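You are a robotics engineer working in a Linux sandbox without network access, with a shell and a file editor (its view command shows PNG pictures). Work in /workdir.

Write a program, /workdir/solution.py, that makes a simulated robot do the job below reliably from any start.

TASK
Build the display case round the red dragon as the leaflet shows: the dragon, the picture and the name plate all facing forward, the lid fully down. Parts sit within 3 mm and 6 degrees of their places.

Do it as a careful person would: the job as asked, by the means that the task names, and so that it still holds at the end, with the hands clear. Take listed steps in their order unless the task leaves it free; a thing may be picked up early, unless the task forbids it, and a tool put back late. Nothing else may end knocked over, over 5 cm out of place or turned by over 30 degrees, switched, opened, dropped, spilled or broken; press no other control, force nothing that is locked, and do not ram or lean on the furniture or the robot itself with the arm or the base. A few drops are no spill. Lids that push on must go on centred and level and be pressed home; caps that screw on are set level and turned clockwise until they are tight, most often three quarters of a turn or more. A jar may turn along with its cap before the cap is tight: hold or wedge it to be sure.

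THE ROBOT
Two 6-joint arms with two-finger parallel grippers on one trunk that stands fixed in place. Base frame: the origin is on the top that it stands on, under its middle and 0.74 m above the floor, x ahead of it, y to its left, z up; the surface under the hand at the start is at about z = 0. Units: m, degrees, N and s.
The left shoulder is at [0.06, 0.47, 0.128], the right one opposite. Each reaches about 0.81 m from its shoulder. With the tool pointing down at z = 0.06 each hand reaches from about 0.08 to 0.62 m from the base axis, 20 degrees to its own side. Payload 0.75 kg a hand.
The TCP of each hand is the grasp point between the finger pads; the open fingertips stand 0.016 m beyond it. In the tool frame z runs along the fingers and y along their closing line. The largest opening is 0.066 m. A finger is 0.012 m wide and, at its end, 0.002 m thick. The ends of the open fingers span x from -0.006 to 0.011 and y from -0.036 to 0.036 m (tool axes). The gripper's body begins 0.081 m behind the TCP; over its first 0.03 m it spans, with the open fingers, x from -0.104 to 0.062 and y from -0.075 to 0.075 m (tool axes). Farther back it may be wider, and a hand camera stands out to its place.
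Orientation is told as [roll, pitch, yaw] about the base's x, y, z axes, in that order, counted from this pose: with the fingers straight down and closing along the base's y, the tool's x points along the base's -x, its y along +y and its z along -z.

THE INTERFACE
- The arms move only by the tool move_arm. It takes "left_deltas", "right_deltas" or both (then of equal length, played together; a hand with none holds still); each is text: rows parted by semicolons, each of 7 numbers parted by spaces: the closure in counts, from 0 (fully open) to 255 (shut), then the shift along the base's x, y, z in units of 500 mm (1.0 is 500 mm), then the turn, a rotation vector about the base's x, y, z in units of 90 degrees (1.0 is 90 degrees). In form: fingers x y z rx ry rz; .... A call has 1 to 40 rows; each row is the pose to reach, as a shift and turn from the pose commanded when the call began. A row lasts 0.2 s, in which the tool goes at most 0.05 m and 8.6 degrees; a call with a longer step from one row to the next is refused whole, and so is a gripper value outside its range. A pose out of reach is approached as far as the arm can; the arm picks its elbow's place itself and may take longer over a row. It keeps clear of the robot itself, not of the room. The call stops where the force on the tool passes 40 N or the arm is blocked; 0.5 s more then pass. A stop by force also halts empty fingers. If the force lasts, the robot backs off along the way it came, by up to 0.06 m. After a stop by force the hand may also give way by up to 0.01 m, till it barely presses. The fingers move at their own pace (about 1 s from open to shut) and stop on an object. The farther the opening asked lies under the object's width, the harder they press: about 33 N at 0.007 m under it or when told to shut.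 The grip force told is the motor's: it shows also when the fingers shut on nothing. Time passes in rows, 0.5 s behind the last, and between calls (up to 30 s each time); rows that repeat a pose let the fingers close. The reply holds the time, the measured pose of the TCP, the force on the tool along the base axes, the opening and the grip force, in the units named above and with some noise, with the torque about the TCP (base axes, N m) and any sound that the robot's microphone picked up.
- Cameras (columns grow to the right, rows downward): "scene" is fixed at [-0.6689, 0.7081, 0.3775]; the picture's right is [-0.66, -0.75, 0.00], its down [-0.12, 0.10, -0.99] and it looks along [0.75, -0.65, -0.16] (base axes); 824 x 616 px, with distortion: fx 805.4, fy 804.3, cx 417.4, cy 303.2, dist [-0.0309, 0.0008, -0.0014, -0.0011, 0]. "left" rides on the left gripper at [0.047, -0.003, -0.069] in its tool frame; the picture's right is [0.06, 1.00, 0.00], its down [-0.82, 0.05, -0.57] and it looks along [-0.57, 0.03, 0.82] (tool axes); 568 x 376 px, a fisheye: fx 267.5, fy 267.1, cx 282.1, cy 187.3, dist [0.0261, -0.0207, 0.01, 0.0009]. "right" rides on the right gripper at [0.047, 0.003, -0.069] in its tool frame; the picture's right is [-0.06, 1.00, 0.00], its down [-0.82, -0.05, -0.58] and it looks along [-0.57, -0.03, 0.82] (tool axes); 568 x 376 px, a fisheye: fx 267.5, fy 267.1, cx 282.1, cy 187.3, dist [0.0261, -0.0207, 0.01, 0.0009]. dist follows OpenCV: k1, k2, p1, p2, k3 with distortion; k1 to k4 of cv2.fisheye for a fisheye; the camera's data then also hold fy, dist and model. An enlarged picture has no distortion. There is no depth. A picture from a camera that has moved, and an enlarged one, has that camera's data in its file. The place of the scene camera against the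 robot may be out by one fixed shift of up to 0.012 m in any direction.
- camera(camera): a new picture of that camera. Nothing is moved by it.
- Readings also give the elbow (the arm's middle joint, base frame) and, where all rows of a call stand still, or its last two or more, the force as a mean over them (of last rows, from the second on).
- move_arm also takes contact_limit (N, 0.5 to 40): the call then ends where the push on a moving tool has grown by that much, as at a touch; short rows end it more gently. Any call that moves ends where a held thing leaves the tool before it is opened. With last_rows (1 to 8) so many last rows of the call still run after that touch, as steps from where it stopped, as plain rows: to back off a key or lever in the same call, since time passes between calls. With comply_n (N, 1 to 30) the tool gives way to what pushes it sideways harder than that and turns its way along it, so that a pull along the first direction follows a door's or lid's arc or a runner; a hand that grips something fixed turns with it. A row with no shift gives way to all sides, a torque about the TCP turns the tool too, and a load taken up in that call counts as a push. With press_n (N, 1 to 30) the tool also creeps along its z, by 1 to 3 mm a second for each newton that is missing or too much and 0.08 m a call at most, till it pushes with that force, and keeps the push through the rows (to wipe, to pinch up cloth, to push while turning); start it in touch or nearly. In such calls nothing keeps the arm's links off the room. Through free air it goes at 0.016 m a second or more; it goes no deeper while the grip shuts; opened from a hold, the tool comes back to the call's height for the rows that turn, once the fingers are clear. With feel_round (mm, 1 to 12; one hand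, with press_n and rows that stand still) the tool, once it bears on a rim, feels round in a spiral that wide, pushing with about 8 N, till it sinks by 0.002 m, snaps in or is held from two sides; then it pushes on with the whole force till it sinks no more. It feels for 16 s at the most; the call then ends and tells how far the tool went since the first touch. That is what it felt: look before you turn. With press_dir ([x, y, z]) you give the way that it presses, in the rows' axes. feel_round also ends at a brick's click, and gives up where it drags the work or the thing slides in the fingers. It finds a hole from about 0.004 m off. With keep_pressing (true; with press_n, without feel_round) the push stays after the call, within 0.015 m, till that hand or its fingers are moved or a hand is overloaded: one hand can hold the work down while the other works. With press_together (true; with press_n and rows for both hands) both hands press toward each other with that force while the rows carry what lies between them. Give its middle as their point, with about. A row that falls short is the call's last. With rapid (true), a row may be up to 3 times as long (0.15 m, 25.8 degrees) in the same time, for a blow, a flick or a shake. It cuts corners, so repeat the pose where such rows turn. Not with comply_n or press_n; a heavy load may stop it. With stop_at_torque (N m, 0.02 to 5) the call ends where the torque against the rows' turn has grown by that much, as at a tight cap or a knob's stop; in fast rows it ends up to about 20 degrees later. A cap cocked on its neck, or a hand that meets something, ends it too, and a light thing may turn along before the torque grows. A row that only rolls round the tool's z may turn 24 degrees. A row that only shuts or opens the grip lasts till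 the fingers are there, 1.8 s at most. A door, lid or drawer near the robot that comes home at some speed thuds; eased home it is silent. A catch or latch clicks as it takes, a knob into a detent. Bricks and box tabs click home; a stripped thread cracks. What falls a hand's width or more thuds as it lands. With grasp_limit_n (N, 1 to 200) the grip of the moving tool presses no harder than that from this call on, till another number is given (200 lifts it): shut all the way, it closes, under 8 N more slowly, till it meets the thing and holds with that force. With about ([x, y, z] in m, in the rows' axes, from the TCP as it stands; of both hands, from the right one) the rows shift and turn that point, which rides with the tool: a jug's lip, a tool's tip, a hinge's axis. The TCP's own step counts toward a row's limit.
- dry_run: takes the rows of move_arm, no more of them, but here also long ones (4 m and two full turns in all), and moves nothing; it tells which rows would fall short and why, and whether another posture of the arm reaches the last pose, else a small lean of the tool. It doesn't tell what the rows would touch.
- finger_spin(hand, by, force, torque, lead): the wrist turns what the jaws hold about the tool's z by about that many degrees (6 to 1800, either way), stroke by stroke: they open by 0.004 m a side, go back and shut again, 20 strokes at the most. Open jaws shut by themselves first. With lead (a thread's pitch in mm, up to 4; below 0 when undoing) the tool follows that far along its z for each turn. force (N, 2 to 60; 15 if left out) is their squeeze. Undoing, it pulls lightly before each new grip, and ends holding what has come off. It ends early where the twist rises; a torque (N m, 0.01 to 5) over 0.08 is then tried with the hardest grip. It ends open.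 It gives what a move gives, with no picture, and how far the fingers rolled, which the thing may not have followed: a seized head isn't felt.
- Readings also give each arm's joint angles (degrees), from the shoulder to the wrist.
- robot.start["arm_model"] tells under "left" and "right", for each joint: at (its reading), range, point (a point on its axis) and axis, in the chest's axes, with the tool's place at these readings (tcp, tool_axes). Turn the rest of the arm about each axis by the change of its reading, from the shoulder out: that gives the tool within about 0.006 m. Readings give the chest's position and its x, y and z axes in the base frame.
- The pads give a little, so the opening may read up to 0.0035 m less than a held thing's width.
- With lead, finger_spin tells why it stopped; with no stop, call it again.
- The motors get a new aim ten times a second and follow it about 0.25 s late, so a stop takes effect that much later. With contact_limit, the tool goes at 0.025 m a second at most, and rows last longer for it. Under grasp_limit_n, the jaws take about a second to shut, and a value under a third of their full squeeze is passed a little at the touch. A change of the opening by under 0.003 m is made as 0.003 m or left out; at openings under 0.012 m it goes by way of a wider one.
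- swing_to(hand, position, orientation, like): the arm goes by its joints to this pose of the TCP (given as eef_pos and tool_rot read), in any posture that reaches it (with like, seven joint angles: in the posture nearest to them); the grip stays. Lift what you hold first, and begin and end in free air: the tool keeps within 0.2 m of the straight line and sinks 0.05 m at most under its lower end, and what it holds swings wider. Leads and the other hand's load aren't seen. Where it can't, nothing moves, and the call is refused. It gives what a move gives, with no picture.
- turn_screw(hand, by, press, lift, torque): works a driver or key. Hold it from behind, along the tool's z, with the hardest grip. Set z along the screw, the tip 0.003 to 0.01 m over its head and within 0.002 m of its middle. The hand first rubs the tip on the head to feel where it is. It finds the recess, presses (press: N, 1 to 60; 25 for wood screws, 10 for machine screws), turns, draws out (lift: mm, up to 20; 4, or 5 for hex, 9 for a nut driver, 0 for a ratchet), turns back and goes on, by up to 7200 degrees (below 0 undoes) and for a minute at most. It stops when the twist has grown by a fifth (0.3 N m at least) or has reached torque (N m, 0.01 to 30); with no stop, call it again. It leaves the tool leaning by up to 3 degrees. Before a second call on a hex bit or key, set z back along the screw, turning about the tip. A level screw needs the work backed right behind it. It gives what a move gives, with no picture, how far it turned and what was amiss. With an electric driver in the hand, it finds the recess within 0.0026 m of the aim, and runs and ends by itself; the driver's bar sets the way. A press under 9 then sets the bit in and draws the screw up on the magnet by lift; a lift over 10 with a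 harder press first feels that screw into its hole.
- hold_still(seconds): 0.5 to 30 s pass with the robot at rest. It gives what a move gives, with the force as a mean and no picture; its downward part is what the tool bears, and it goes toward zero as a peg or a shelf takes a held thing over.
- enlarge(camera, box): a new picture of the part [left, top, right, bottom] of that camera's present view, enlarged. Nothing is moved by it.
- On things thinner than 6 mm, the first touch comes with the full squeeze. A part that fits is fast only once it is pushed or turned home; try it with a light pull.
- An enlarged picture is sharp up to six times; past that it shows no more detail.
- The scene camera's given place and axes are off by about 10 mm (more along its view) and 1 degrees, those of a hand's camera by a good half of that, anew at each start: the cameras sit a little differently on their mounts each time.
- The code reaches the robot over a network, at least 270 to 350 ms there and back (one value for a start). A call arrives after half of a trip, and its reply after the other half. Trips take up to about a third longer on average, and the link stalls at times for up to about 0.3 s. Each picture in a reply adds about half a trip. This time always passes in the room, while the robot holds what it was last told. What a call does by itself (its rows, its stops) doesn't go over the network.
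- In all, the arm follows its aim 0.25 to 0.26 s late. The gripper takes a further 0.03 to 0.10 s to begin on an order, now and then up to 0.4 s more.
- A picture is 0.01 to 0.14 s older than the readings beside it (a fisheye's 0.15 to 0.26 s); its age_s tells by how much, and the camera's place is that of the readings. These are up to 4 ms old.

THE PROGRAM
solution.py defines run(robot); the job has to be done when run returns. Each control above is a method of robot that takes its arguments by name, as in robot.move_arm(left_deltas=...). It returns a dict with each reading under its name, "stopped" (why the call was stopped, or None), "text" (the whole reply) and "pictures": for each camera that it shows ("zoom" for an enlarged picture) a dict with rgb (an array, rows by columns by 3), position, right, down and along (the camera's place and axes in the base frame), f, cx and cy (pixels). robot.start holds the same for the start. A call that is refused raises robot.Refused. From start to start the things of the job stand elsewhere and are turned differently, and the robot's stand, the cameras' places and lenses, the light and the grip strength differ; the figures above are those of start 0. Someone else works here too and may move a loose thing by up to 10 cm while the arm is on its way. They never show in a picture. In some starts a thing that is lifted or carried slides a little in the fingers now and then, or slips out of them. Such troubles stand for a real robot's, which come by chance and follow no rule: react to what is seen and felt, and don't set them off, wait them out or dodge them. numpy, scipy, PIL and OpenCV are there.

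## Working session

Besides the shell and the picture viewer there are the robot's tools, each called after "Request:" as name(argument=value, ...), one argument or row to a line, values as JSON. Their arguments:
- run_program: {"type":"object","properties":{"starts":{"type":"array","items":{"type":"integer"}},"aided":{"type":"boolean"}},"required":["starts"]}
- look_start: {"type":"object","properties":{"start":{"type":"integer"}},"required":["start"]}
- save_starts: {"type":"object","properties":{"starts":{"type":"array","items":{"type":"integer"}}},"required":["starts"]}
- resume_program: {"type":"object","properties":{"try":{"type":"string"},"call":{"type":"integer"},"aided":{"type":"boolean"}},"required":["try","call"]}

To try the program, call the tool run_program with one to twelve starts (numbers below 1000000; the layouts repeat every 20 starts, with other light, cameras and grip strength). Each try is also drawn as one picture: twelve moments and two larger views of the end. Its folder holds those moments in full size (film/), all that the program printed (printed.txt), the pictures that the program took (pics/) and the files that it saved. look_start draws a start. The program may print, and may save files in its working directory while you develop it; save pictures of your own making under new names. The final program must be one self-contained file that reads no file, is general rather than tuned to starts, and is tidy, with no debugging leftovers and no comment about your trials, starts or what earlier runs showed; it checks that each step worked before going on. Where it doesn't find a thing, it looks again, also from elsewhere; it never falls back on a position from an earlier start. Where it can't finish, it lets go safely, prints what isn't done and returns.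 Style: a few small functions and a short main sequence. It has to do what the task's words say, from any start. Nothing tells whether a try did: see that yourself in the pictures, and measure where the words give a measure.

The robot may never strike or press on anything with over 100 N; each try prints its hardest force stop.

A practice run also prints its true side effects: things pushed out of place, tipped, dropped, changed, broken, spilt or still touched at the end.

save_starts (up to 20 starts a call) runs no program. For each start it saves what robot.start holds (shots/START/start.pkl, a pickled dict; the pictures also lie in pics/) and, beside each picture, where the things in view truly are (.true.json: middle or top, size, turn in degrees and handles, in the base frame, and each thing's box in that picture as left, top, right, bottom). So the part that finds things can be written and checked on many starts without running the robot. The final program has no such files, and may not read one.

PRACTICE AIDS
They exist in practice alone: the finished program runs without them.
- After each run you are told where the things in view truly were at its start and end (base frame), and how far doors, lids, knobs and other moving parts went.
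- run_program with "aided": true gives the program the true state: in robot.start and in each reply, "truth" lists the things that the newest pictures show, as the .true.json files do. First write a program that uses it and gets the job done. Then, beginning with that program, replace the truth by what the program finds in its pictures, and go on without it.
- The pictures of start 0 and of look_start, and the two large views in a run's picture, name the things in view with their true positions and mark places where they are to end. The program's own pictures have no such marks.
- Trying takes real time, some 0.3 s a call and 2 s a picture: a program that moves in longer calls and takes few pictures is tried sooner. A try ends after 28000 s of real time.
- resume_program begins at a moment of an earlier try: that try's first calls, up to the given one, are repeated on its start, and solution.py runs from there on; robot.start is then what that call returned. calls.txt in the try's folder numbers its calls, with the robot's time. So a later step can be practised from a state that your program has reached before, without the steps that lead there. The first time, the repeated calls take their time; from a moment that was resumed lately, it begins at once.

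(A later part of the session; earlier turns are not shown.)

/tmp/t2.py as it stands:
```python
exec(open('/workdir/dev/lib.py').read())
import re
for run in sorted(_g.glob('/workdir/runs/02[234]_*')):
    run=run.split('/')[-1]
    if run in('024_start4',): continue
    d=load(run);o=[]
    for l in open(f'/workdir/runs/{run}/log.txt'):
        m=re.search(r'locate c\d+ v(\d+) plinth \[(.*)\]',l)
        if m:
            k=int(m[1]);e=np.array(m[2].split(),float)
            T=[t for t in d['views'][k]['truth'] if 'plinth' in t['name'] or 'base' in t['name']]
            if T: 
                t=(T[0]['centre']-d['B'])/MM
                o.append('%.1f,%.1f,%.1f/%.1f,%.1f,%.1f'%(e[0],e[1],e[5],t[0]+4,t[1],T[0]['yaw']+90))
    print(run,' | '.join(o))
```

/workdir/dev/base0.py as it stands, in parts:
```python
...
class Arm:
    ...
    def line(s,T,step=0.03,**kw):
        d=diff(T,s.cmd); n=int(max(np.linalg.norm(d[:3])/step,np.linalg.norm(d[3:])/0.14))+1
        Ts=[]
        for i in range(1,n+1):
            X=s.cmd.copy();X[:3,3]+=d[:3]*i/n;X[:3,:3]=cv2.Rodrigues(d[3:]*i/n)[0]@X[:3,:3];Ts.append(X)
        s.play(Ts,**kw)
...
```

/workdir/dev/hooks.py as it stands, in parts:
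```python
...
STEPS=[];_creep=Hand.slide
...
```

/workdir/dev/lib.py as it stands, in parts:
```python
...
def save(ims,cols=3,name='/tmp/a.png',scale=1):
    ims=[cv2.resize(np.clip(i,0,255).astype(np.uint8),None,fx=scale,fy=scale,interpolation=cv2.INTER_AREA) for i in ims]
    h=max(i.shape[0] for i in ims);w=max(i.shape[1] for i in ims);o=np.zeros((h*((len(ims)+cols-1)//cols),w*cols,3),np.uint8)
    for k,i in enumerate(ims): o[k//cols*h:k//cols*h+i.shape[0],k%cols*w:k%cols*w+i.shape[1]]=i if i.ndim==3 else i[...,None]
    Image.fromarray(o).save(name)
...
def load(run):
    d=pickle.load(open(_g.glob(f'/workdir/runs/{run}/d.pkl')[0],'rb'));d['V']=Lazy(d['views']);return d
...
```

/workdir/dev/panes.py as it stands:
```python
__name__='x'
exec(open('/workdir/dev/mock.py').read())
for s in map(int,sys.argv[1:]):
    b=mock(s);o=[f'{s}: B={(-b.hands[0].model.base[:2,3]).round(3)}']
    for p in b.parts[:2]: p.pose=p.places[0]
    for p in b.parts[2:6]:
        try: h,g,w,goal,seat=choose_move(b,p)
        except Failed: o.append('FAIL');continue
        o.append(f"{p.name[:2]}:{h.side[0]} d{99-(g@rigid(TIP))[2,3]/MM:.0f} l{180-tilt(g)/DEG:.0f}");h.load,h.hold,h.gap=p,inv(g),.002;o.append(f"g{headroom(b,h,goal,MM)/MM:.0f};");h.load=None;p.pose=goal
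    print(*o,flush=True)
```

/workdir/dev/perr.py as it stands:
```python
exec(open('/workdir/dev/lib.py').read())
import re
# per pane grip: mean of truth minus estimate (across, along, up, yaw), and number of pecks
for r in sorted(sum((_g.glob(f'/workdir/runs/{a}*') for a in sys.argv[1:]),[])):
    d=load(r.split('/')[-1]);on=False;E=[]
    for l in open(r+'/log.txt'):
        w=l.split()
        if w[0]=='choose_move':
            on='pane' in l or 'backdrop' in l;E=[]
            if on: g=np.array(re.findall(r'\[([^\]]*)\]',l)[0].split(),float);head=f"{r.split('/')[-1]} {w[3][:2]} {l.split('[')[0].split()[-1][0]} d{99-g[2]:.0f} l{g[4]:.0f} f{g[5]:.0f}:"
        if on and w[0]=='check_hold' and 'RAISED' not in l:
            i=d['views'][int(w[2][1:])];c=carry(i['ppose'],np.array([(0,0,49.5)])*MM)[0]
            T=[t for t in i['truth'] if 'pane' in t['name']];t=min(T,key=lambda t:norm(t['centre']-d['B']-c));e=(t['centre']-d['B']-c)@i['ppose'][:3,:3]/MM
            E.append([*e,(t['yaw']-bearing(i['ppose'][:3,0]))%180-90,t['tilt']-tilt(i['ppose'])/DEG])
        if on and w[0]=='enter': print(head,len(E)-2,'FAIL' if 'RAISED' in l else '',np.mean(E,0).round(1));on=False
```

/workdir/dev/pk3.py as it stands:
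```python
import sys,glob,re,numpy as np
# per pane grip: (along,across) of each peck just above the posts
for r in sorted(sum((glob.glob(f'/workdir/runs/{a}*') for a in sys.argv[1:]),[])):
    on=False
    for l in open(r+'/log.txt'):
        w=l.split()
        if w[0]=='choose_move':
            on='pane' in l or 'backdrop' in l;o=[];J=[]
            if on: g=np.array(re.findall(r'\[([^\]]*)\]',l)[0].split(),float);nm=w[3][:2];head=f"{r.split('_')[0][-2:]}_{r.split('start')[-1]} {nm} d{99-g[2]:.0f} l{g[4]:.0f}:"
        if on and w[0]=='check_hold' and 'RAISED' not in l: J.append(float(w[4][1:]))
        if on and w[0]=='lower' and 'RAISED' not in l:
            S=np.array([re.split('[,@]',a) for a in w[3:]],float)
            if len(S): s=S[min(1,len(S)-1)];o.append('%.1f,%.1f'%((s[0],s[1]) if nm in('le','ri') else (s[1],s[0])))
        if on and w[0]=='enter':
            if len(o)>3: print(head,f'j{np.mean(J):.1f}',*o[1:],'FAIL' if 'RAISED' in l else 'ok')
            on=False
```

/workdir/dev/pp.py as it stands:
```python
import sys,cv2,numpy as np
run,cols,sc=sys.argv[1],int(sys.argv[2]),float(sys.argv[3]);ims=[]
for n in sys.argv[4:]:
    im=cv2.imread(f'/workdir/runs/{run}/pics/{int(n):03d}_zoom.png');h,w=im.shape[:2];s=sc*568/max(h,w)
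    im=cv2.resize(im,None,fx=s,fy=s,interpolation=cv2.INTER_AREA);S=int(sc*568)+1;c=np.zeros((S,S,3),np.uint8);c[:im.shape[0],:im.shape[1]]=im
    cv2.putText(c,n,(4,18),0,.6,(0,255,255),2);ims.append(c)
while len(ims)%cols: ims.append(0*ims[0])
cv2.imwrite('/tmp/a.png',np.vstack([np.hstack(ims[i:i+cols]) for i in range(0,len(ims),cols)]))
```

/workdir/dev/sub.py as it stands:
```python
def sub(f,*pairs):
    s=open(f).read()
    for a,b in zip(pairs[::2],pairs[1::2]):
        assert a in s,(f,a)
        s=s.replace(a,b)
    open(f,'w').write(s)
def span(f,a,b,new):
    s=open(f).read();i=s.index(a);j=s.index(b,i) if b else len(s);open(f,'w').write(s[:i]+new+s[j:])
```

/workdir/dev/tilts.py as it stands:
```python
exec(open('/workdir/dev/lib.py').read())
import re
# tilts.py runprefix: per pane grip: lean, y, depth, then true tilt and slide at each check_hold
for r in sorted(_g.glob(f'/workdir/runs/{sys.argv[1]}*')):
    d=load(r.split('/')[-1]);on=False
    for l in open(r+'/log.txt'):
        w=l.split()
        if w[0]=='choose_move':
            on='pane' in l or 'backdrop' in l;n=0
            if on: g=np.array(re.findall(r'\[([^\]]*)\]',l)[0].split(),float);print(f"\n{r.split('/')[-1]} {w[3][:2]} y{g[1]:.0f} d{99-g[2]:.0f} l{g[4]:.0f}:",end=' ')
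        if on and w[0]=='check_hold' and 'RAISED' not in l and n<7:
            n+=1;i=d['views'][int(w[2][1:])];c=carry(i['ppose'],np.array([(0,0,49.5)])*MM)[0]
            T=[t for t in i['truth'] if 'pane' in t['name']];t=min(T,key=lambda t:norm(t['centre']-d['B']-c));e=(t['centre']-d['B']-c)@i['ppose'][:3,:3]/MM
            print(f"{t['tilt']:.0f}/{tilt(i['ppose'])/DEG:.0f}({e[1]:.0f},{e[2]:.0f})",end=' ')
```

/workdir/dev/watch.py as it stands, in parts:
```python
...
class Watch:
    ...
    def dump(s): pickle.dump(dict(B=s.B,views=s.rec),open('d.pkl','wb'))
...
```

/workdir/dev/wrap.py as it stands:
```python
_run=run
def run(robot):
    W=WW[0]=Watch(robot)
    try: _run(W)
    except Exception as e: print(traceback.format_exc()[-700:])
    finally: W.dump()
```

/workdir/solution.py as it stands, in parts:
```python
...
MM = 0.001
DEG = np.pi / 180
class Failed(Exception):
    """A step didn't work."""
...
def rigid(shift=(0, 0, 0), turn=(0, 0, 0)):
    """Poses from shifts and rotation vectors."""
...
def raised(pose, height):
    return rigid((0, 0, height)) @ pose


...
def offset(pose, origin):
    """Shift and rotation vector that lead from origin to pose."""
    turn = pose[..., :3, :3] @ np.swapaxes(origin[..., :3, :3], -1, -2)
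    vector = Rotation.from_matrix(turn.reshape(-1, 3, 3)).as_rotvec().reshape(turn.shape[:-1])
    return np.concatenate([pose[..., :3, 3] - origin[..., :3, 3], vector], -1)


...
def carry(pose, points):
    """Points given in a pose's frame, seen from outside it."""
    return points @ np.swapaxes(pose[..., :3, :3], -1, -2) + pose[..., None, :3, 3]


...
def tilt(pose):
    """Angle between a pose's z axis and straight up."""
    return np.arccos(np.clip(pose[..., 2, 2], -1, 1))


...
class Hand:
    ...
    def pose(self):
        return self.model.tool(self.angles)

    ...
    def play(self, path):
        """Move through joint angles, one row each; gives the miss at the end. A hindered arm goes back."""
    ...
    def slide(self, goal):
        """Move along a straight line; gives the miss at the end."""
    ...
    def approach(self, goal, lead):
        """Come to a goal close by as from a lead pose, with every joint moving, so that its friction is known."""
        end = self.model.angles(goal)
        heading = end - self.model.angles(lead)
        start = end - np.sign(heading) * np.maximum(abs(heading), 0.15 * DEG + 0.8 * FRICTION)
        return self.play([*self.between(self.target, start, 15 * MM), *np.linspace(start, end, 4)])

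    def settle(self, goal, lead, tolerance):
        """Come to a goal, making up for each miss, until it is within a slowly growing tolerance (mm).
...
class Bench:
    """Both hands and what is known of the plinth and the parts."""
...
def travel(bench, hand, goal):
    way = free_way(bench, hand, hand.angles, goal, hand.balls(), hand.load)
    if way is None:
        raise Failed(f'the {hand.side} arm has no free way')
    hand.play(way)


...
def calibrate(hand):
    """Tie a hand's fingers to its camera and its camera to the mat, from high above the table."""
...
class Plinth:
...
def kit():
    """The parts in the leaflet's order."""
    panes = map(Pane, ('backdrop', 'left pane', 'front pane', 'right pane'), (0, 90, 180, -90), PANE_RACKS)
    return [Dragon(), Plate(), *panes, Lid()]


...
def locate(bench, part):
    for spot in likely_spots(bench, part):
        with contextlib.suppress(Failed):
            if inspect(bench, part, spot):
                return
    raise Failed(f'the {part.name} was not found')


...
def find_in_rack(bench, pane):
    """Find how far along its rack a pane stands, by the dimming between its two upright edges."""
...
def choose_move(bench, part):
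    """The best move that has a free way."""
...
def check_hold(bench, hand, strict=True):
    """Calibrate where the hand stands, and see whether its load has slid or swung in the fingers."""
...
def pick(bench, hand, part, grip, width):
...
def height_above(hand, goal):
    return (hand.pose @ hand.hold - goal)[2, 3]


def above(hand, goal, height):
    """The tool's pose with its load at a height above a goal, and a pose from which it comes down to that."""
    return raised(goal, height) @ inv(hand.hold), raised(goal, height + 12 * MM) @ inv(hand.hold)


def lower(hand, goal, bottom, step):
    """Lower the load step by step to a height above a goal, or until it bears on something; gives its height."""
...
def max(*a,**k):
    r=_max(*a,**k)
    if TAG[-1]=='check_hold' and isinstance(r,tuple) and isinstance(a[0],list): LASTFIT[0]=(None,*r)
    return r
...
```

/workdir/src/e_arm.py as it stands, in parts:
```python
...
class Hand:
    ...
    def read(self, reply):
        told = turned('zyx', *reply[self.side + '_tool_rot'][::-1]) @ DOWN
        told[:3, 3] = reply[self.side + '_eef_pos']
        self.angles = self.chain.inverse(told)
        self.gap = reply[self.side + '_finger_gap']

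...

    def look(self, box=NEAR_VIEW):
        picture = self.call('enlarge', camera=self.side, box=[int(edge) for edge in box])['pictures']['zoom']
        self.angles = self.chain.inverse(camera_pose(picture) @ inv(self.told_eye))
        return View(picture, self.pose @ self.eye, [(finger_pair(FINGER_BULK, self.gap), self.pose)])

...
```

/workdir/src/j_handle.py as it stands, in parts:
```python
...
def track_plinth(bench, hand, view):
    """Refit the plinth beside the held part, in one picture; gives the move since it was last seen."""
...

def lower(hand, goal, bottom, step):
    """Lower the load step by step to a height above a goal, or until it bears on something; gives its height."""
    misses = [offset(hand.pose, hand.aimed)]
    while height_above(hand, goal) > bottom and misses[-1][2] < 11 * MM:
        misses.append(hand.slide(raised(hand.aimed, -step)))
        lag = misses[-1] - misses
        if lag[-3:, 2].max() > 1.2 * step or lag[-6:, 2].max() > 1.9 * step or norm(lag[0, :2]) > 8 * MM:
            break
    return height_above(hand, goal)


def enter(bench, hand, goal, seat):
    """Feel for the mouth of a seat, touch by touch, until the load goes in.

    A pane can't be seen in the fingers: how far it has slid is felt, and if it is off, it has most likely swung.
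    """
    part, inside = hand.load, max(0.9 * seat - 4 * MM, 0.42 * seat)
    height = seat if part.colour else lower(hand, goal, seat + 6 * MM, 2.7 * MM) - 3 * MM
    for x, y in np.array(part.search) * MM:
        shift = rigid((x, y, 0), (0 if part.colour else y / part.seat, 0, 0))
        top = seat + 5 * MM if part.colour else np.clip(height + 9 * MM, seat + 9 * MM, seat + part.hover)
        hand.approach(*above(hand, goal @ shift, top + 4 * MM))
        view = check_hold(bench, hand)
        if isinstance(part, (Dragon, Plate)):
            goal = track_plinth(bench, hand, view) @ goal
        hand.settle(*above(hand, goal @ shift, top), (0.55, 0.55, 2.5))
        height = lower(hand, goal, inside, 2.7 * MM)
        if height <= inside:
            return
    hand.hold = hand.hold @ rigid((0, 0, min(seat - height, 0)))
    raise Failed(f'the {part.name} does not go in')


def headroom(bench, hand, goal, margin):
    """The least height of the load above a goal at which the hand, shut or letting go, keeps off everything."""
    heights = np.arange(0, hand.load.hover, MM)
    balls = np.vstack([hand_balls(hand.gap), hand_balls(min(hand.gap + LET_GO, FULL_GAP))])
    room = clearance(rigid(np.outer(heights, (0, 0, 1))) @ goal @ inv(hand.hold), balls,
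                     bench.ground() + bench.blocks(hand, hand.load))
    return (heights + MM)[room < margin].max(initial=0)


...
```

View /tmp/a.png

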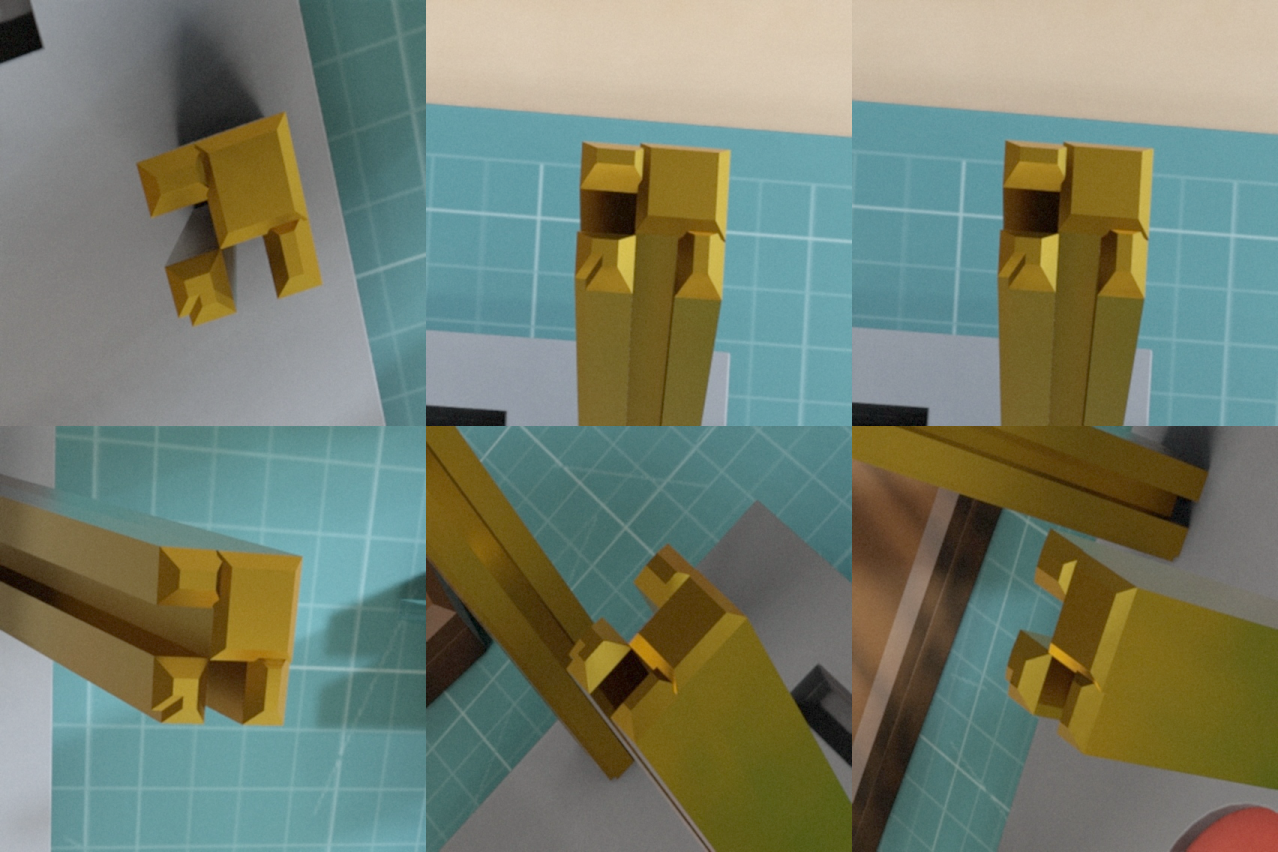

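```bash
cd /workdir
cat > dev/exp8.py <<'E'
def stir(hand,radius,turns=1):
    angles=np.arange(0,360*turns+1,60)*DEG
    shifts=np.vstack([radius*np.c_[np.cos(angles),np.sin(angles),0*angles],(0,0,0)])
    hand.play(hand.model.angles(rigid(shifts)@hand.aimed))
def run(robot):
    bench=Bench(robot,Plinth(),kit())
    for hand in bench.hands: calibrate(hand)
    locate(bench,bench.plinth)
    for p in bench.parts[:2]: p.pose=p.places[0]
    part=bench.parts[WHICH[round(robot.B[1],3)]]
    find_in_rack(bench,part)
    hand,grip,width,goal,seat=choose_move(bench,part);pick(bench,hand,part,grip,width)
    travel(bench,hand,above(hand,goal,seat+part.hover)[0]);check_hold(bench,hand)
    hand.settle(*above(hand,goal,seat+30*MM),2)
    def true():
        p=hand.pose@hand.hold;c=carry(p,np.array([(0,0,49.5)])*MM)[0]
        t=min([t for t in robot.truth if 'pane' in t['name']],key=lambda t:norm(t['centre']-robot.B-c))
        q=[t for t in robot.truth if 'plinth' in t['name']][0]
        return ((t['centre']-robot.B-c)@p[:3,:3]/MM).round(0),round(t['tilt']-tilt(p)/DEG),((q['centre']-robot.B)[:2]/MM).round(),q['yaw']
    for method in METHODS:
      for x in (-1.2,0,1.2):
        o=[]
        for y in (-1.6,-.8,0,.8,1.6):
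            g=goal@rigid((x*MM,y*MM,0));top=seat+9*MM
            hand.approach(*above(hand,g,top+4*MM));check_hold(bench,hand);tr=true()
            hand.settle(*above(hand,g,top),(.55,.55,2.5));STEPS.clear();S=[]
            def rec(a,s=hand.slide): r=s(a);S.append(inv(goal)@hand.pose@hand.hold);return r
            hand.slide=rec;h=lower(hand,goal,93*MM,2.7*MM);del hand.slide
            e=min(S,key=lambda p:abs(p[2,3]-.1015))[:2,3]/MM;w=f'({e[0]:.1f},{e[1]:.1f})'
            if h<=93*MM: w+='IN'
            else:
                w+=f'{h/MM:.1f}>'
                if method=='push': hand.slide(raised(hand.aimed,-5*MM))
                else: stir(hand,method*MM)
                w+=f'{height_above(hand,goal)/MM:.1f}'
            o.append(w)
            hand.slide(raised(hand.aimed,10*MM))
        print(method,*o,*tr)
WHICH={-.005:3,-.055:2};METHODS=(2,'push',4)
E
cat src/*.py dev/watch.py dev/hooks.py dev/exp8.py dev/wrap.py > solution.py
```

```text
(no output)
```

Request:
run_program(
  starts=[203,204],
  aided=true,
)

```text
start 203: the program ran to its end; ended at 925 s after 630 calls; force stops 0; side effects: case pane0 is still touched; picture: runs/048_start203/film.png
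truly, at the start (base frame, m): dragon figurine middle [0.203, -0.027, 0.049], turned 2.0 degrees; name plate middle [0.254, -0.161, 0.02], turned -117.0 degrees; backdrop panel middle [0.429, 0.18, 0.058], turned -90.0 degrees; acrylic pane middle [0.369, 0.18, 0.058], turned -90.0 degrees; acrylic pane middle [0.309, 0.18, 0.058], turned -90.0 degrees; acrylic pane middle [0.249, 0.18, 0.058], turned -90.0 degrees; case lid middle [0.395, -0.19, 0.025], turned -90.0 degrees; case plinth middle [0.336, -0.005, 0.073], turned -90.0 degrees; work board middle [0.34, -0.005, 0.016], turned -90.0 degrees; display case leaflet middle [0.6, -0.005, 0.133], turned -90.0 degrees
truly, at the end (base frame, m): dragon figurine middle [0.206, -0.028, 0.049], turned 2.0 degrees; name plate middle [0.257, -0.162, 0.02], turned -117.0 degrees; backdrop panel middle [0.432, 0.179, 0.058], turned -90.0 degrees; acrylic pane middle [0.368, 0.044, 0.177], turned 0.0 degrees; acrylic pane middle [0.312, 0.179, 0.058], turned -90.0 degrees; acrylic pane middle [0.252, 0.179, 0.058], turned -90.0 degrees; case lid middle [0.397, -0.191, 0.025], turned -90.0 degrees; case plinth middle [0.34, -0.006, 0.073], turned -91.0 degrees; work board middle [0.343, -0.006, 0.016], turned -90.0 degrees; display case leaflet middle [0.6, -0.005, 0.133], turned -90.0 degrees
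2 (-8.3,7.8)110.5>106.5 (-5.1,4.6)103.3>100.0 (-1.4,0.0)106.1>106.2 (-1.4,1.8)105.4>105.5 (-0.6,1.5)105.1>104.7 [ -0. -13. -17.] 30 [-3.  0.] -90.0
2 (-0.5,-0.9)106.7>107.5 (0.2,-0.1)103.8>103.3 (-0.2,0.2)106.4>106.1 (-0.0,0.9)106.2>105.1 (-0.4,1.6)108.1>107.9 [  0. -12. -21.] 28 [-3.  0.] -90.0
2 (0.5,-1.2)107.8>107.2 (-0.1,-0.4)106.8>106.9 (1.6,0.2)106.5>106.0 (0.4,2.4)105.7>106.0 (0.1,4.1)104.7>105.2 [ -0. -13. -20.] 29 [-3.  0.] -90.0
push (-2.2,-1.3)109.5>109.1 (-1.6,-0.9)109.0>108.6 (-2.4,0.6)110.3>109.7 (-1.6,0.8)107.4>106.6 (-2.1,2.4)108.9>108.6 [ -1. -11. -24.] 31 [-3.  0.] -90.0
push (-0.7,-0.4)108.1>107.6 (-0.6,-0.2)107.8>107.5 (-0.5,0.4)107.0>107.0 (-0.1,2.1)106.8>106.5 (-0.5,1.8)106.5>105.7 [ -1. -11. -24.] 33 [-3. -1.] -90.0
push (-1.1,-1.0)112.0>110.0 (-0.2,1.3)109.8>107.0 (-2.3,8.8)102.0>98.8 (-0.1,2.7)108.0>105.8 (0.1,2.7)107.1>104.7 [ -0. -21. -20.] 51 [-2. -1.] -91.0
4 (-3.2,0.8)108.3>105.2 (-1.5,-0.3)108.6>105.2 (-1.6,-0.2)107.5>105.3 (-1.4,0.4)106.4>102.7 (-1.2,0.8)105.8>105.6 [ -0. -19. -20.] 50 [ 0. -1.] -91.0
4 (-0.2,-0.8)107.2>107.7 (-1.0,1.6)104.4>102.0 (-0.7,0.9)105.2>104.1 (-0.5,1.5)104.3>104.2 (-0.6,2.0)105.2>103.8 [ -1. -19. -20.] 50 [ 0. -1.] -91.0
4 (-1.0,0.1)106.3>104.3 (1.0,-0.1)106.3>105.9 (-0.0,0.6)105.4>104.7 (-0.8,2.2)103.6>102.7 (0.3,3.0)102.6>101.3 [ -0. -19. -20.] 49 [ 0. -1.] -91.0

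start 204: the program ran to its end; ended at 1018 s after 730 calls; force stops 0; side effects: case back is still touched; picture: runs/048_start204/film.png
truly, at the start (base frame, m): dragon figurine middle [0.208, -0.172, 0.049], turned 117.0 degrees; name plate middle [0.258, -0.205, 0.02], turned -81.0 degrees; backdrop panel middle [0.429, 0.13, 0.058], turned -90.0 degrees; acrylic pane middle [0.369, 0.13, 0.058], turned -90.0 degrees; acrylic pane middle [0.309, 0.13, 0.058], turned -90.0 degrees; acrylic pane middle [0.249, 0.13, 0.058], turned -90.0 degrees; case lid middle [0.381, -0.267, 0.025], turned -171.0 degrees; case plinth middle [0.336, -0.055, 0.073], turned -90.0 degrees; work board middle [0.34, -0.055, 0.016], turned -90.0 degrees; display case leaflet middle [0.6, -0.058, 0.133], turned -90.0 degrees
truly, at the end (base frame, m): dragon figurine middle [0.208, -0.172, 0.049], turned 117.0 degrees; name plate middle [0.258, -0.205, 0.02], turned -81.0 degrees; backdrop panel middle [0.399, -0.054, 0.189], turned -90.0 degrees; acrylic pane middle [0.369, 0.13, 0.058], turned -90.0 degrees; acrylic pane middle [0.309, 0.13, 0.058], turned -90.0 degrees; acrylic pane middle [0.249, 0.13, 0.058], turned -90.0 degrees; case lid middle [0.381, -0.267, 0.025], turned -172.0 degrees; case plinth middle [0.336, -0.055, 0.073], turned -90.0 degrees; work board middle [0.34, -0.055, 0.016], turned -90.0 degrees; display case leaflet middle [0.6, -0.058, 0.133], turned -90.0 degrees
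2 (-1.9,-1.6)99.8>99.2 (-1.1,-0.4)105.2>109.0 (-0.7,-1.1)99.3>98.2 (-1.5,0.8)99.3>103.5 (-0.9,0.4)98.3>94.4 [ 0. -0. -0.] 0 [-4.  0.] -90.0
2 (-1.4,-3.3)99.3>99.8 (0.0,-2.5)99.4>98.0 (-0.6,-0.7)98.7>96.2 (-1.0,0.6)97.8>93.3 (-0.4,1.1)98.7>95.1 [-0. -0. -1.] 0 [-4.  0.] -90.0
2 (-0.1,-2.6)106.2>106.0 (1.3,-1.2)99.6>98.9 (0.6,-0.7)98.3>93.3 (1.7,0.7)IN (1.5,2.0)IN [-0.  0. -1.] 0 [-4.  0.] -90.0
push (-1.4,-1.9)99.1>98.9 (-2.2,-0.7)99.2>98.4 (-0.5,-1.1)101.5>99.2 (-2.1,0.3)IN (-2.2,1.4)99.7>99.2 [-0. -0. -0.] 0 [-4.  0.] -90.0
push (0.5,-2.0)99.9>99.3 (-0.3,-1.0)99.2>98.8 (0.9,-0.2)95.3>91.4 (-1.9,-0.1)IN (-0.4,1.0)IN [ 1. -0. -0.] 1 [-4.  0.] -90.0
push (1.2,-1.8)99.6>99.2 (1.3,-0.1)97.9>97.7 (-0.2,-1.0)99.0>98.8 (1.0,1.6)102.0>99.4 (1.2,1.6)96.9>91.8 [-0. -1. -0.] 0 [-4.  0.] -90.0
4 (-1.2,-2.0)99.5>98.5 (-0.6,-1.3)98.7>89.2 (-0.1,-0.1)98.9>97.2 (-1.0,-0.2)99.3>95.5 (-1.3,1.4)99.0>99.2 [-0. -1. -1.] 1 [-4.  0.] -90.0
4 (-1.9,-2.2)99.8>99.5 (-0.8,-3.7)98.8>99.3 (0.0,-0.5)100.5>100.4 (-0.3,1.6)IN (0.9,1.0)96.9>91.0 [-0. -0. -0.] 0 [-4.  0.] -90.0
4 (1.2,-2.4)100.2>100.4 (1.3,-1.4)99.3>99.6 (1.2,0.3)IN (1.4,0.2)103.4>101.8 (1.5,1.7)IN [-0. -0. -1.] 0 [-4.  0.] -90.0
```

```bash
cd /workdir; sed 's/n<7/n<40/' dev/tilts.py > /tmp/t2.py; python3 /tmp/t2.py 046_start208 | tail -1; echo; python3 /tmp/t2.py 031 | grep " ri " ; cat > /tmp/stub.py <<'E'
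import numpy as np
from PIL import Image
def run(robot):
    r=robot.camera(camera='scene');p=r['pictures']['scene']
    t=max([t for t in r['truth'] if 'pane' in t['name']],key=lambda t:t['centre'][2]);print(t)
    d=np.array(t['centre'])-(0,0,.02)-p['position'];c=np.array([p['cx'],p['cy']])+p['f']*np.array([d@p['right'],d@p['down']])/(d@p['along'])
    z=robot.enlarge(camera='scene',box=[int(x) for x in (*(c-(70,52)),*(c+(70,52)))])['pictures']['zoom']['rgb']
    h=robot.enlarge(camera='right',box=[71,0,497,282])['pictures']['zoom']['rgb'];print(z.shape)
    Image.fromarray(np.hstack([z[-568:],h[:568]])).save('peek.jpg',quality=92)
E
cp /tmp/stub.py solution.py
```

```text
046_start208 ri y0 d44 l-36: 1/1(-4,-25) 0/1(-4,-24) 1/0(-4,-24) 1/0(-4,-24) 0/0(-3,-25) 1/1(-4,-24) 2/1(-6,-24) 34/1(-21,-15) 34/1(-21,-15) 32/2(-22,-16) 36/2(-22,-15) 34/0(-22,-16) 35/0(-22,-15) 34/1(-22,-15) 36/1(-22,-15) 35/0(-23,-9) 34/2(-22,-8) 34/2(-22,-9) 36/1(-23,-9) 36/1(-23,-8) 35/3(-24,-8) 42/2(-25,-6) 40/1(-25,-7) 40/1(-24,-6) 39/2(-25,-7) 41/1(-25,-7) 42/1(-25,-5) 42/1(-26,-6) 43/1(-26,-5) 41/1(-24,-7) 
031_start105 ri y0 d38 l-21: 2/1(3,-24) 1/1(3,-24) 2/0(3,-24) 2/1(3,-24) 1/0(3,-23) 3/1(3,-23) 1/1(3,-23) 2/0(3,-23) 2/0(3,-30) 3/2(3,-30) 1/1(3,-29) 2/0(3,-30) 2/0(3,-30) 3/1(3,-30) 1/1(3,-30) 2/0(3,0) 3/1(3,-1) 3/1(3,-0) 3/1(3,-0) 2/1(3,-0) 
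031_start105 ri y0 d38 l-21: 1/1(-1,1) 1/1(-1,0) 0/0(-1,1) 0/0(-2,1) 
```

Request:
resume_program(
  try="046_start208",
  call=410,
  aided=true,
)

```text
start 208: the program ran to its end; ended at 652 s after 3 calls; force stops 0; side effects: case pane2 is still touched; picture: runs/049_start208/film.png
truly, at the start (base frame, m): dragon figurine middle [0.207, 0.026, 0.049], turned 119.0 degrees; name plate middle [0.201, -0.093, 0.02], turned 144.0 degrees; backdrop panel middle [0.429, 0.18, 0.058], turned -90.0 degrees; acrylic pane middle [0.369, 0.18, 0.058], turned -90.0 degrees; acrylic pane middle [0.309, 0.18, 0.058], turned -90.0 degrees; acrylic pane middle [0.249, 0.18, 0.058], turned -90.0 degrees; case lid middle [0.411, -0.184, 0.025], turned -77.0 degrees; case plinth middle [0.336, -0.005, 0.073], turned -90.0 degrees; work board middle [0.34, -0.005, 0.016], turned -90.0 degrees; display case leaflet middle [0.6, -0.005, 0.133], turned -90.0 degrees
truly, at the end (base frame, m): dragon figurine middle [0.351, -0.006, 0.075], turned -91.0 degrees; name plate middle [0.274, -0.006, 0.043], turned -90.0 degrees; backdrop panel middle [0.4, -0.005, 0.088], turned -90.0 degrees; acrylic pane middle [0.35, 0.044, 0.088], turned 0.0 degrees; acrylic pane middle [0.3, -0.006, 0.088], turned -90.0 degrees; acrylic pane middle [0.347, -0.055, 0.202], turned 180.0 degrees; case lid middle [0.411, -0.184, 0.025], turned -77.0 degrees; case plinth middle [0.336, -0.005, 0.073], turned -90.0 degrees; work board middle [0.34, -0.005, 0.016], turned -90.0 degrees; display case leaflet middle [0.6, -0.005, 0.133], turned -90.0 degrees
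{'name': 'acrylic pane', 'centre': [0.347, -0.055, 0.202], 'size': [0.095, 0.003, 0.099], 'yaw': 180.0, 'tilt': 1, 'foot_top_z': [0.152, 0.253]}
(613, 824, 3)
```

```bash
cd /workdir; cp bak/final_B.py solution.py; ls runs/049*/
```

```text
calls.txt
film
film.png
peek.jpg
pics
printed.txt
solution.py
```

View /workdir/runs/049_start208/peek.jpg

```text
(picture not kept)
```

```bash
cd /workdir; cat > /tmp/e.py <<'E'
exec(open('/workdir/dev/sub.py').read())
span('/workdir/src/j_handle.py','def lower','def headroom','''def lower(hand, goal, bottom, step):
    """Lower the load step by step to a height above a goal, or until it bears on something; gives its height."""
    misses = [offset(hand.pose, hand.aimed)]
    while height_above(hand, goal) > bottom and misses[-1][2] < 11 * MM:
        misses.append(hand.slide(raised(hand.aimed, -step)))
        lag = misses[-1] - misses
        held_up = lag[-3:, 2].max() > 1.2 * step or lag[-6:, 2].max() > 1.9 * step
        if (held_up and len(misses) > 2 and misses[-1][2] > 2 * MM) or norm(lag[0, :2]) > 8 * MM:
            break
    return height_above(hand, goal)


def work_in(hand, goal, bottom):
    """Lower the load, stirring it where it sticks on the bevel of a mouth; gives its height."""
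    while (height := lower(hand, goal, bottom, 2.7 * MM)) > bottom:
        hand.stir()
        if height_above(hand, goal) > height - 1.5 * MM:
            break
    return height


def enter(bench, hand, goal, seat):
    """Feel for the mouth of a seat, touch by touch, until the load goes in.

    A pane can't be seen in the fingers: how far it has slid is felt, and if it is off, it has most likely swung.
    """
    part, inside = hand.load, max(0.9 * seat - 4 * MM, 0.42 * seat)
    touches = [seat, seat, seat if part.colour else lower(hand, goal, seat + 6 * MM, 2.7 * MM) - 3 * MM]
    for x, y in np.array(part.search) * MM:
        shift = rigid((x, y, 0), (0 if part.colour else y / part.seat, 0, 0))
        top = seat + 5 * MM if part.colour else min(max(touches) + 9 * MM, seat + part.hover)
        hand.approach(*above(hand, goal @ shift, top + 4 * MM))
        view = check_hold(bench, hand)
        if isinstance(part, (Dragon, Plate)):
            goal = track_plinth(bench, hand, view) @ goal
        hand.settle(*above(hand, goal @ shift, top), (0.55, 0.55, 2.5))
        touches.append(work_in(hand, goal, inside))
        if touches[-1] <= inside or (not part.colour and touches[-1] < sorted(touches)[-2] - 9 * MM):
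            return
    if not part.colour:
        hand.hold = hand.hold @ rigid((0, 0, seat - sorted(touches)[-2]))
    raise Failed(f'the {part.name} does not go in')


''')
sub('/workdir/src/e_arm.py','''    def look(self''','''    def stir(self):
        """Circle the fingertips a little from the wrist, which is soft, while the arm keeps its push."""
        angles = np.arange(0, 721, 60)[:, None] * DEG
        circle = np.cos(angles) * (0, 0, 0, 0, 0.6, 0) + np.sin(angles) * (0, 0, 0, 1.4, 0, 0)
        self.play([*(self.target + circle * DEG), self.target])

    def look(self''')
E
python3 /tmp/e.py; python3 --version
cat > dev/exp8.py <<'E'
def stir_c(hand):
    angles=np.arange(0,721,60)*DEG
    shifts=np.vstack([3*MM*np.c_[np.cos(angles),np.sin(angles),0*angles],(0,0,0)])
    hand.play(hand.model.angles(rigid(shifts)@hand.aimed))
def stir_w(hand,k=1):
    angles = np.arange(0, 721, 60)[:, None] * DEG
    circle = np.cos(angles) * (0, 0, 0, 0, 0.6, 0) + np.sin(angles) * (0, 0, 0, 1.4, 0, 0)
    hand.play([*(hand.target + k*circle * DEG), hand.target])
def run(robot):
    bench=Bench(robot,Plinth(),kit());rng=np.random.default_rng(0)
    for hand in bench.hands: calibrate(hand)
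    locate(bench,bench.plinth)
    for p in bench.parts[:2]: p.pose=p.places[0]
    part=bench.parts[WHICH[round(robot.B[0],3),round(robot.B[1],3)]]
    find_in_rack(bench,part)
    hand,grip,width,goal,seat=choose_move(bench,part);pick(bench,hand,part,grip,width)
    travel(bench,hand,above(hand,goal,seat+part.hover)[0]);check_hold(bench,hand)
    def true():
        p=hand.pose@hand.hold;c=carry(p,np.array([(0,0,49.5)])*MM)[0]
        t=min([t for t in robot.truth if 'pane' in t['name']],key=lambda t:norm(t['centre']-robot.B-c))
        q=[t for t in robot.truth if 'plinth' in t['name']][0];e=(t['centre']-robot.B-c)@p[:3,:3]
        if norm(e)>2.5*MM: hand.hold=hand.hold@rigid(e*(0,1,1))
        return [*e/MM,t['tilt']-tilt(p)/DEG,*(q['centre']-robot.B)[:2]/MM,q['yaw']]
    true();R=[]
    for n in range(20):
      x,y=rng.uniform(-1.6,1.6),rng.uniform(-2.2,2.2)
      for name,f in METHODS.items():
            g=goal@rigid((x*MM,y*MM,0));top=seat+9*MM
            hand.approach(*above(hand,g,top+4*MM));check_hold(bench,hand);tr=true()
            if abs(tr[3])>4: print('pivoted',n,name);pickle.dump(R,open('R.pkl','wb'));return
            hand.settle(*above(hand,g,top),(.8,.8,2.5));S=[];N=[]
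            def rec(a,s=hand.slide): r=s(a);S.append(inv(goal)@hand.pose@hand.hold);return r
            hand.stir=lambda:(N.append(height_above(hand,goal)/MM),f(hand))
            hand.slide=rec;h=work_in(hand,goal,92*MM);del hand.slide
            e=min(S[:5],key=lambda p:abs(p[2,3]-.1015))[:2,3]/MM
            R.append((name,e,h/MM,N,tr))
            hand.slide(raised(hand.aimed,10*MM))
    pickle.dump(R,open('R.pkl','wb'))
WHICH={(.34,-.005):3,(.34,-.055):2,(.24,-.005):5};METHODS=dict(c=stir_c,w=stir_w,W=lambda h:stir_w(h,1.8))
E
cat src/*.py dev/watch.py dev/hooks.py dev/exp8.py dev/wrap.py > solution.py
cat > dev/an8.py <<'E'
import pickle,glob,sys,numpy as np,cv2
ims=[]
for f in sorted(glob.glob(f'/workdir/runs/{sys.argv[1]}*/R.pkl')):
    R=pickle.load(open(f,'rb'));row=[]
    if not R: continue
    print(f.split('/')[-2],len(R),'first',np.round(R[0][4]),'last',np.round(R[-1][4]),'false stops',sum(1 for r in R if r[3] and r[3][0]>102))
    for m in dict.fromkeys(r[0] for r in R):
        im=np.full((260,340,3),255,np.uint8)
        for k in range(-3,4): cv2.line(im,(170+50*k,0),(170+50*k,260),(200-100*(k==0),)*3);cv2.line(im,(0,130+50*k),(340,130+50*k),(200-100*(k==0),)*3)
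        Q=[r for r in R if r[0]==m]
        for _,e,h,N,tr in Q: cv2.circle(im,(int(170+50*e[1]),int(130-50*e[0])),5,(0,0,255) if h>92 else (255,0,0) if N else (0,170,0),-1)
        cv2.putText(im,m,(4,18),0,.7,0,2);row.append(np.pad(im,((2,2),(2,2),(0,0))))
        print('  ',m,'plain',sum(r[2]<=92 and not r[3] for r in Q),'stirred',sum(bool(r[2]<=92 and r[3]) for r in Q),'of',len(Q))
    ims.append(np.hstack(row))
w=max(i.shape[1] for i in ims);cv2.imwrite('/tmp/a.png',np.vstack([np.pad(i,((0,0),(0,w-i.shape[1]),(0,0))) for i in ims]))
E
```

```text
Python 3.13.15
```

Request:
run_program(
  starts=[203,204,218],
  aided=true,
)

```text
start 203: the program ran to its end; ended at 202 s after 124 calls; force stops 0; side effects: case pane0 is still touched; picture: runs/050_start203/film.png
truly, at the start (base frame, m): dragon figurine middle [0.203, -0.027, 0.049], turned 2.0 degrees; name plate middle [0.254, -0.161, 0.02], turned -117.0 degrees; backdrop panel middle [0.429, 0.18, 0.058], turned -90.0 degrees; acrylic pane middle [0.369, 0.18, 0.058], turned -90.0 degrees; acrylic pane middle [0.309, 0.18, 0.058], turned -90.0 degrees; acrylic pane middle [0.249, 0.18, 0.058], turned -90.0 degrees; case lid middle [0.395, -0.19, 0.025], turned -90.0 degrees; case plinth middle [0.336, -0.005, 0.073], turned -90.0 degrees; work board middle [0.34, -0.005, 0.016], turned -90.0 degrees; display case leaflet middle [0.6, -0.005, 0.133], turned -90.0 degrees
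truly, at the end (base frame, m): dragon figurine middle [0.203, -0.027, 0.049], turned 2.0 degrees; name plate middle [0.254, -0.161, 0.02], turned -117.0 degrees; backdrop panel middle [0.429, 0.18, 0.058], turned -90.0 degrees; acrylic pane middle [0.35, 0.045, 0.199], turned 0.0 degrees; acrylic pane middle [0.309, 0.18, 0.058], turned -90.0 degrees; acrylic pane middle [0.249, 0.18, 0.058], turned -90.0 degrees; case lid middle [0.395, -0.19, 0.025], turned -90.0 degrees; case plinth middle [0.336, -0.005, 0.073], turned -90.0 degrees; work board middle [0.34, -0.005, 0.016], turned -90.0 degrees; display case leaflet middle [0.6, -0.005, 0.133], turned -90.0 degrees
pivoted 2 c

start 204: the program ran to its end; ended at 405 s after 259 calls; force stops 0; side effects: case back is still touched; picture: runs/050_start204/film.png
truly, at the start (base frame, m): dragon figurine middle [0.208, -0.172, 0.049], turned 117.0 degrees; name plate middle [0.258, -0.205, 0.02], turned -81.0 degrees; backdrop panel middle [0.429, 0.13, 0.058], turned -90.0 degrees; acrylic pane middle [0.369, 0.13, 0.058], turned -90.0 degrees; acrylic pane middle [0.309, 0.13, 0.058], turned -90.0 degrees; acrylic pane middle [0.249, 0.13, 0.058], turned -90.0 degrees; case lid middle [0.381, -0.267, 0.025], turned -171.0 degrees; case plinth middle [0.336, -0.055, 0.073], turned -90.0 degrees; work board middle [0.34, -0.055, 0.016], turned -90.0 degrees; display case leaflet middle [0.6, -0.058, 0.133], turned -90.0 degrees
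truly, at the end (base frame, m): dragon figurine middle [0.208, -0.172, 0.049], turned 117.0 degrees; name plate middle [0.258, -0.205, 0.02], turned -81.0 degrees; backdrop panel middle [0.4, -0.059, 0.202], turned -90.0 degrees; acrylic pane middle [0.369, 0.13, 0.058], turned -90.0 degrees; acrylic pane middle [0.309, 0.13, 0.058], turned -90.0 degrees; acrylic pane middle [0.249, 0.13, 0.058], turned -90.0 degrees; case lid middle [0.381, -0.267, 0.025], turned -172.0 degrees; case plinth middle [0.337, -0.054, 0.073], turned -89.0 degrees; work board middle [0.34, -0.055, 0.016], turned -90.0 degrees; display case leaflet middle [0.6, -0.058, 0.133], turned -90.0 degrees
pivoted 5 c

start 218: the program ran to its end; ended at 182 s after 124 calls; force stops 0; side effects: case pane2 is still touched; picture: runs/050_start218/film.png
truly, at the start (base frame, m): dragon figurine middle [0.145, -0.146, 0.049], turned 178.0 degrees; name plate middle [0.116, -0.076, 0.02], turned -38.0 degrees; backdrop panel middle [0.329, 0.18, 0.058], turned -90.0 degrees; acrylic pane middle [0.269, 0.18, 0.058], turned -90.0 degrees; acrylic pane middle [0.209, 0.18, 0.058], turned -90.0 degrees; acrylic pane middle [0.149, 0.18, 0.058], turned -90.0 degrees; case lid middle [0.315, -0.211, 0.025], turned 77.0 degrees; case plinth middle [0.236, -0.005, 0.073], turned -90.0 degrees; display case leaflet middle [0.5, -0.005, 0.133], turned -90.0 degrees; work board middle [0.24, -0.005, 0.016], turned -90.0 degrees
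truly, at the end (base frame, m): dragon figurine middle [0.145, -0.146, 0.049], turned 178.0 degrees; name plate middle [0.116, -0.076, 0.02], turned -38.0 degrees; backdrop panel middle [0.329, 0.18, 0.058], turned -90.0 degrees; acrylic pane middle [0.269, 0.18, 0.058], turned -90.0 degrees; acrylic pane middle [0.209, 0.18, 0.058], turned -90.0 degrees; acrylic pane middle [0.25, -0.057, 0.201], turned 180.0 degrees; case lid middle [0.315, -0.211, 0.025], turned 76.0 degrees; case plinth middle [0.236, -0.005, 0.073], turned -90.0 degrees; work board middle [0.24, -0.005, 0.016], turned -90.0 degrees; display case leaflet middle [0.5, -0.005, 0.133], turned -90.0 degrees
pivoted 2 c
```

```bash
cd /workdir; cp bak/final_B.py solution.py; python3 dev/an8.py 050
```

```text
050_start203 6 first [  0.  -0.  -0.   1.  -4.   0. -90.] last [  0.  -1.  -0.   4.  -4.   0. -90.] false stops 0
   c plain 0 stirred 0 of 2
   w plain 0 stirred 1 of 2
   W plain 0 stirred 0 of 2
050_start204 15 first [  0.  -1.  -1.   0.  -4.   0. -90.] last [  0.  -0.   0.   3.  -3.   1. -89.] false stops 4
   c plain 0 stirred 2 of 5
   w plain 0 stirred 0 of 5
   W plain 0 stirred 0 of 5
050_start218 6 first [  0.   0.  -2.   0.  -4.   0. -90.] last [  0.  -0.   1.   2.  -4.   0. -90.] false stops 0
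   c plain 1 stirred 1 of 2
   w plain 1 stirred 1 of 2
   W plain 1 stirred 1 of 2
```

View /tmp/a.png

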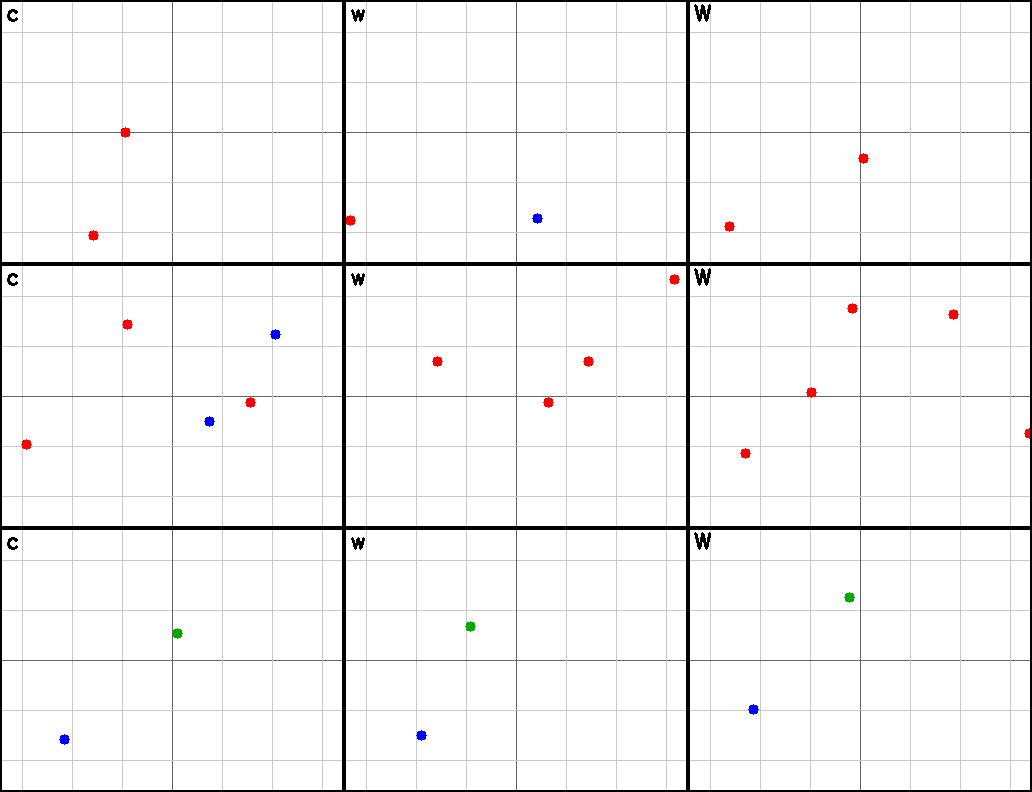

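```bash
cd /workdir; cat > /tmp/r.py <<'E'
import pickle,glob,sys,numpy as np
for f in sorted(glob.glob(f'/workdir/runs/{sys.argv[1]}*/R.pkl')):
    R=pickle.load(open(f,'rb'));print(f.split('/')[-2])
    for (m,e,h,N,tr),nx in zip(R,R[1:]+[None]): print(' ',m,e.round(1),np.round(N,1),round(h,1),'tilt',round(tr[3],1),'->',nx and round(nx[4][3],1))
E
python3 /tmp/r.py 050
```

```text
050_start203
  c [-0.  -0.9] [99.5] 99.5 tilt 0.6 -> 0.6
  w [-1.7  0.4] [100.3] 88.7 tilt 0.6 -> -0.4
  W [-0.5  0.1] [98.3] 98.3 tilt -0.4 -> 0.8
  c [-2.1 -1.6] [99.2] 99.2 tilt 0.8 -> 1.7
  w [-1.8 -3.3] [98.7] 98.7 tilt 1.7 -> 3.8
  W [-1.9 -2.6] [97.2] 97.2 tilt 3.8 -> None
050_start204
  c [ 1.4 -0.9] [107.5] 107.5 tilt 0.1 -> -0.1
  w [ 0.7 -1.6] [99.1] 99.1 tilt -0.1 -> -0.3
  W [ 1.7 -0.1] [98.5] 98.5 tilt -0.3 -> -0.2
  c [-1.  -2.9] [99.1] 99.1 tilt -0.2 -> -0.2
  w [-2.7 -1.7] [99.5] 99.5 tilt -0.2 -> 0.8
  W [-1.2 -2.3] [99.3] 99.3 tilt 0.8 -> 1.7
  c [1.2 2.1] [96.7] 88.7 tilt 1.7 -> 1.9
  w [2.3 3.2] [107.8 102.6] 102.6 tilt 1.9 -> 1.8
  W [1.6 1.9] [106.7] 106.7 tilt 1.8 -> 1.7
  c [-0.5  0.8] [101.1  98.2] 88.9 tilt 1.7 -> 1.8
  w [-0.1  0.6] [98.] 98.0 tilt 1.8 -> 1.7
  W [ 0.1 -1. ] [100.4] 100.4 tilt 1.7 -> 2.7
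  c [-0.1  1.6] [98.7] 98.7 tilt 2.7 -> 2.7
  w [0.7 1.5] [97.1] 97.1 tilt 2.7 -> 2.6
  W [-0.8  3.4] [106.  103.9 102.   95.9] 95.9 tilt 2.6 -> None
050_start218
  c [0.5 0.1] [] 89.5 tilt 0.3 -> -0.3
  w [ 0.7 -0.9] [] 90.5 tilt -0.3 -> -0.1
  W [ 1.2 -0.2] [] 90.1 tilt -0.1 -> -0.3
  c [-1.6 -2.2] [99.4] 89.3 tilt -0.3 -> 0.7
  w [-1.5 -1.9] [99.5] 91.8 tilt 0.7 -> 1.8
  W [-1.  -2.1] [97.3] 89.9 tilt 1.8 -> None
```

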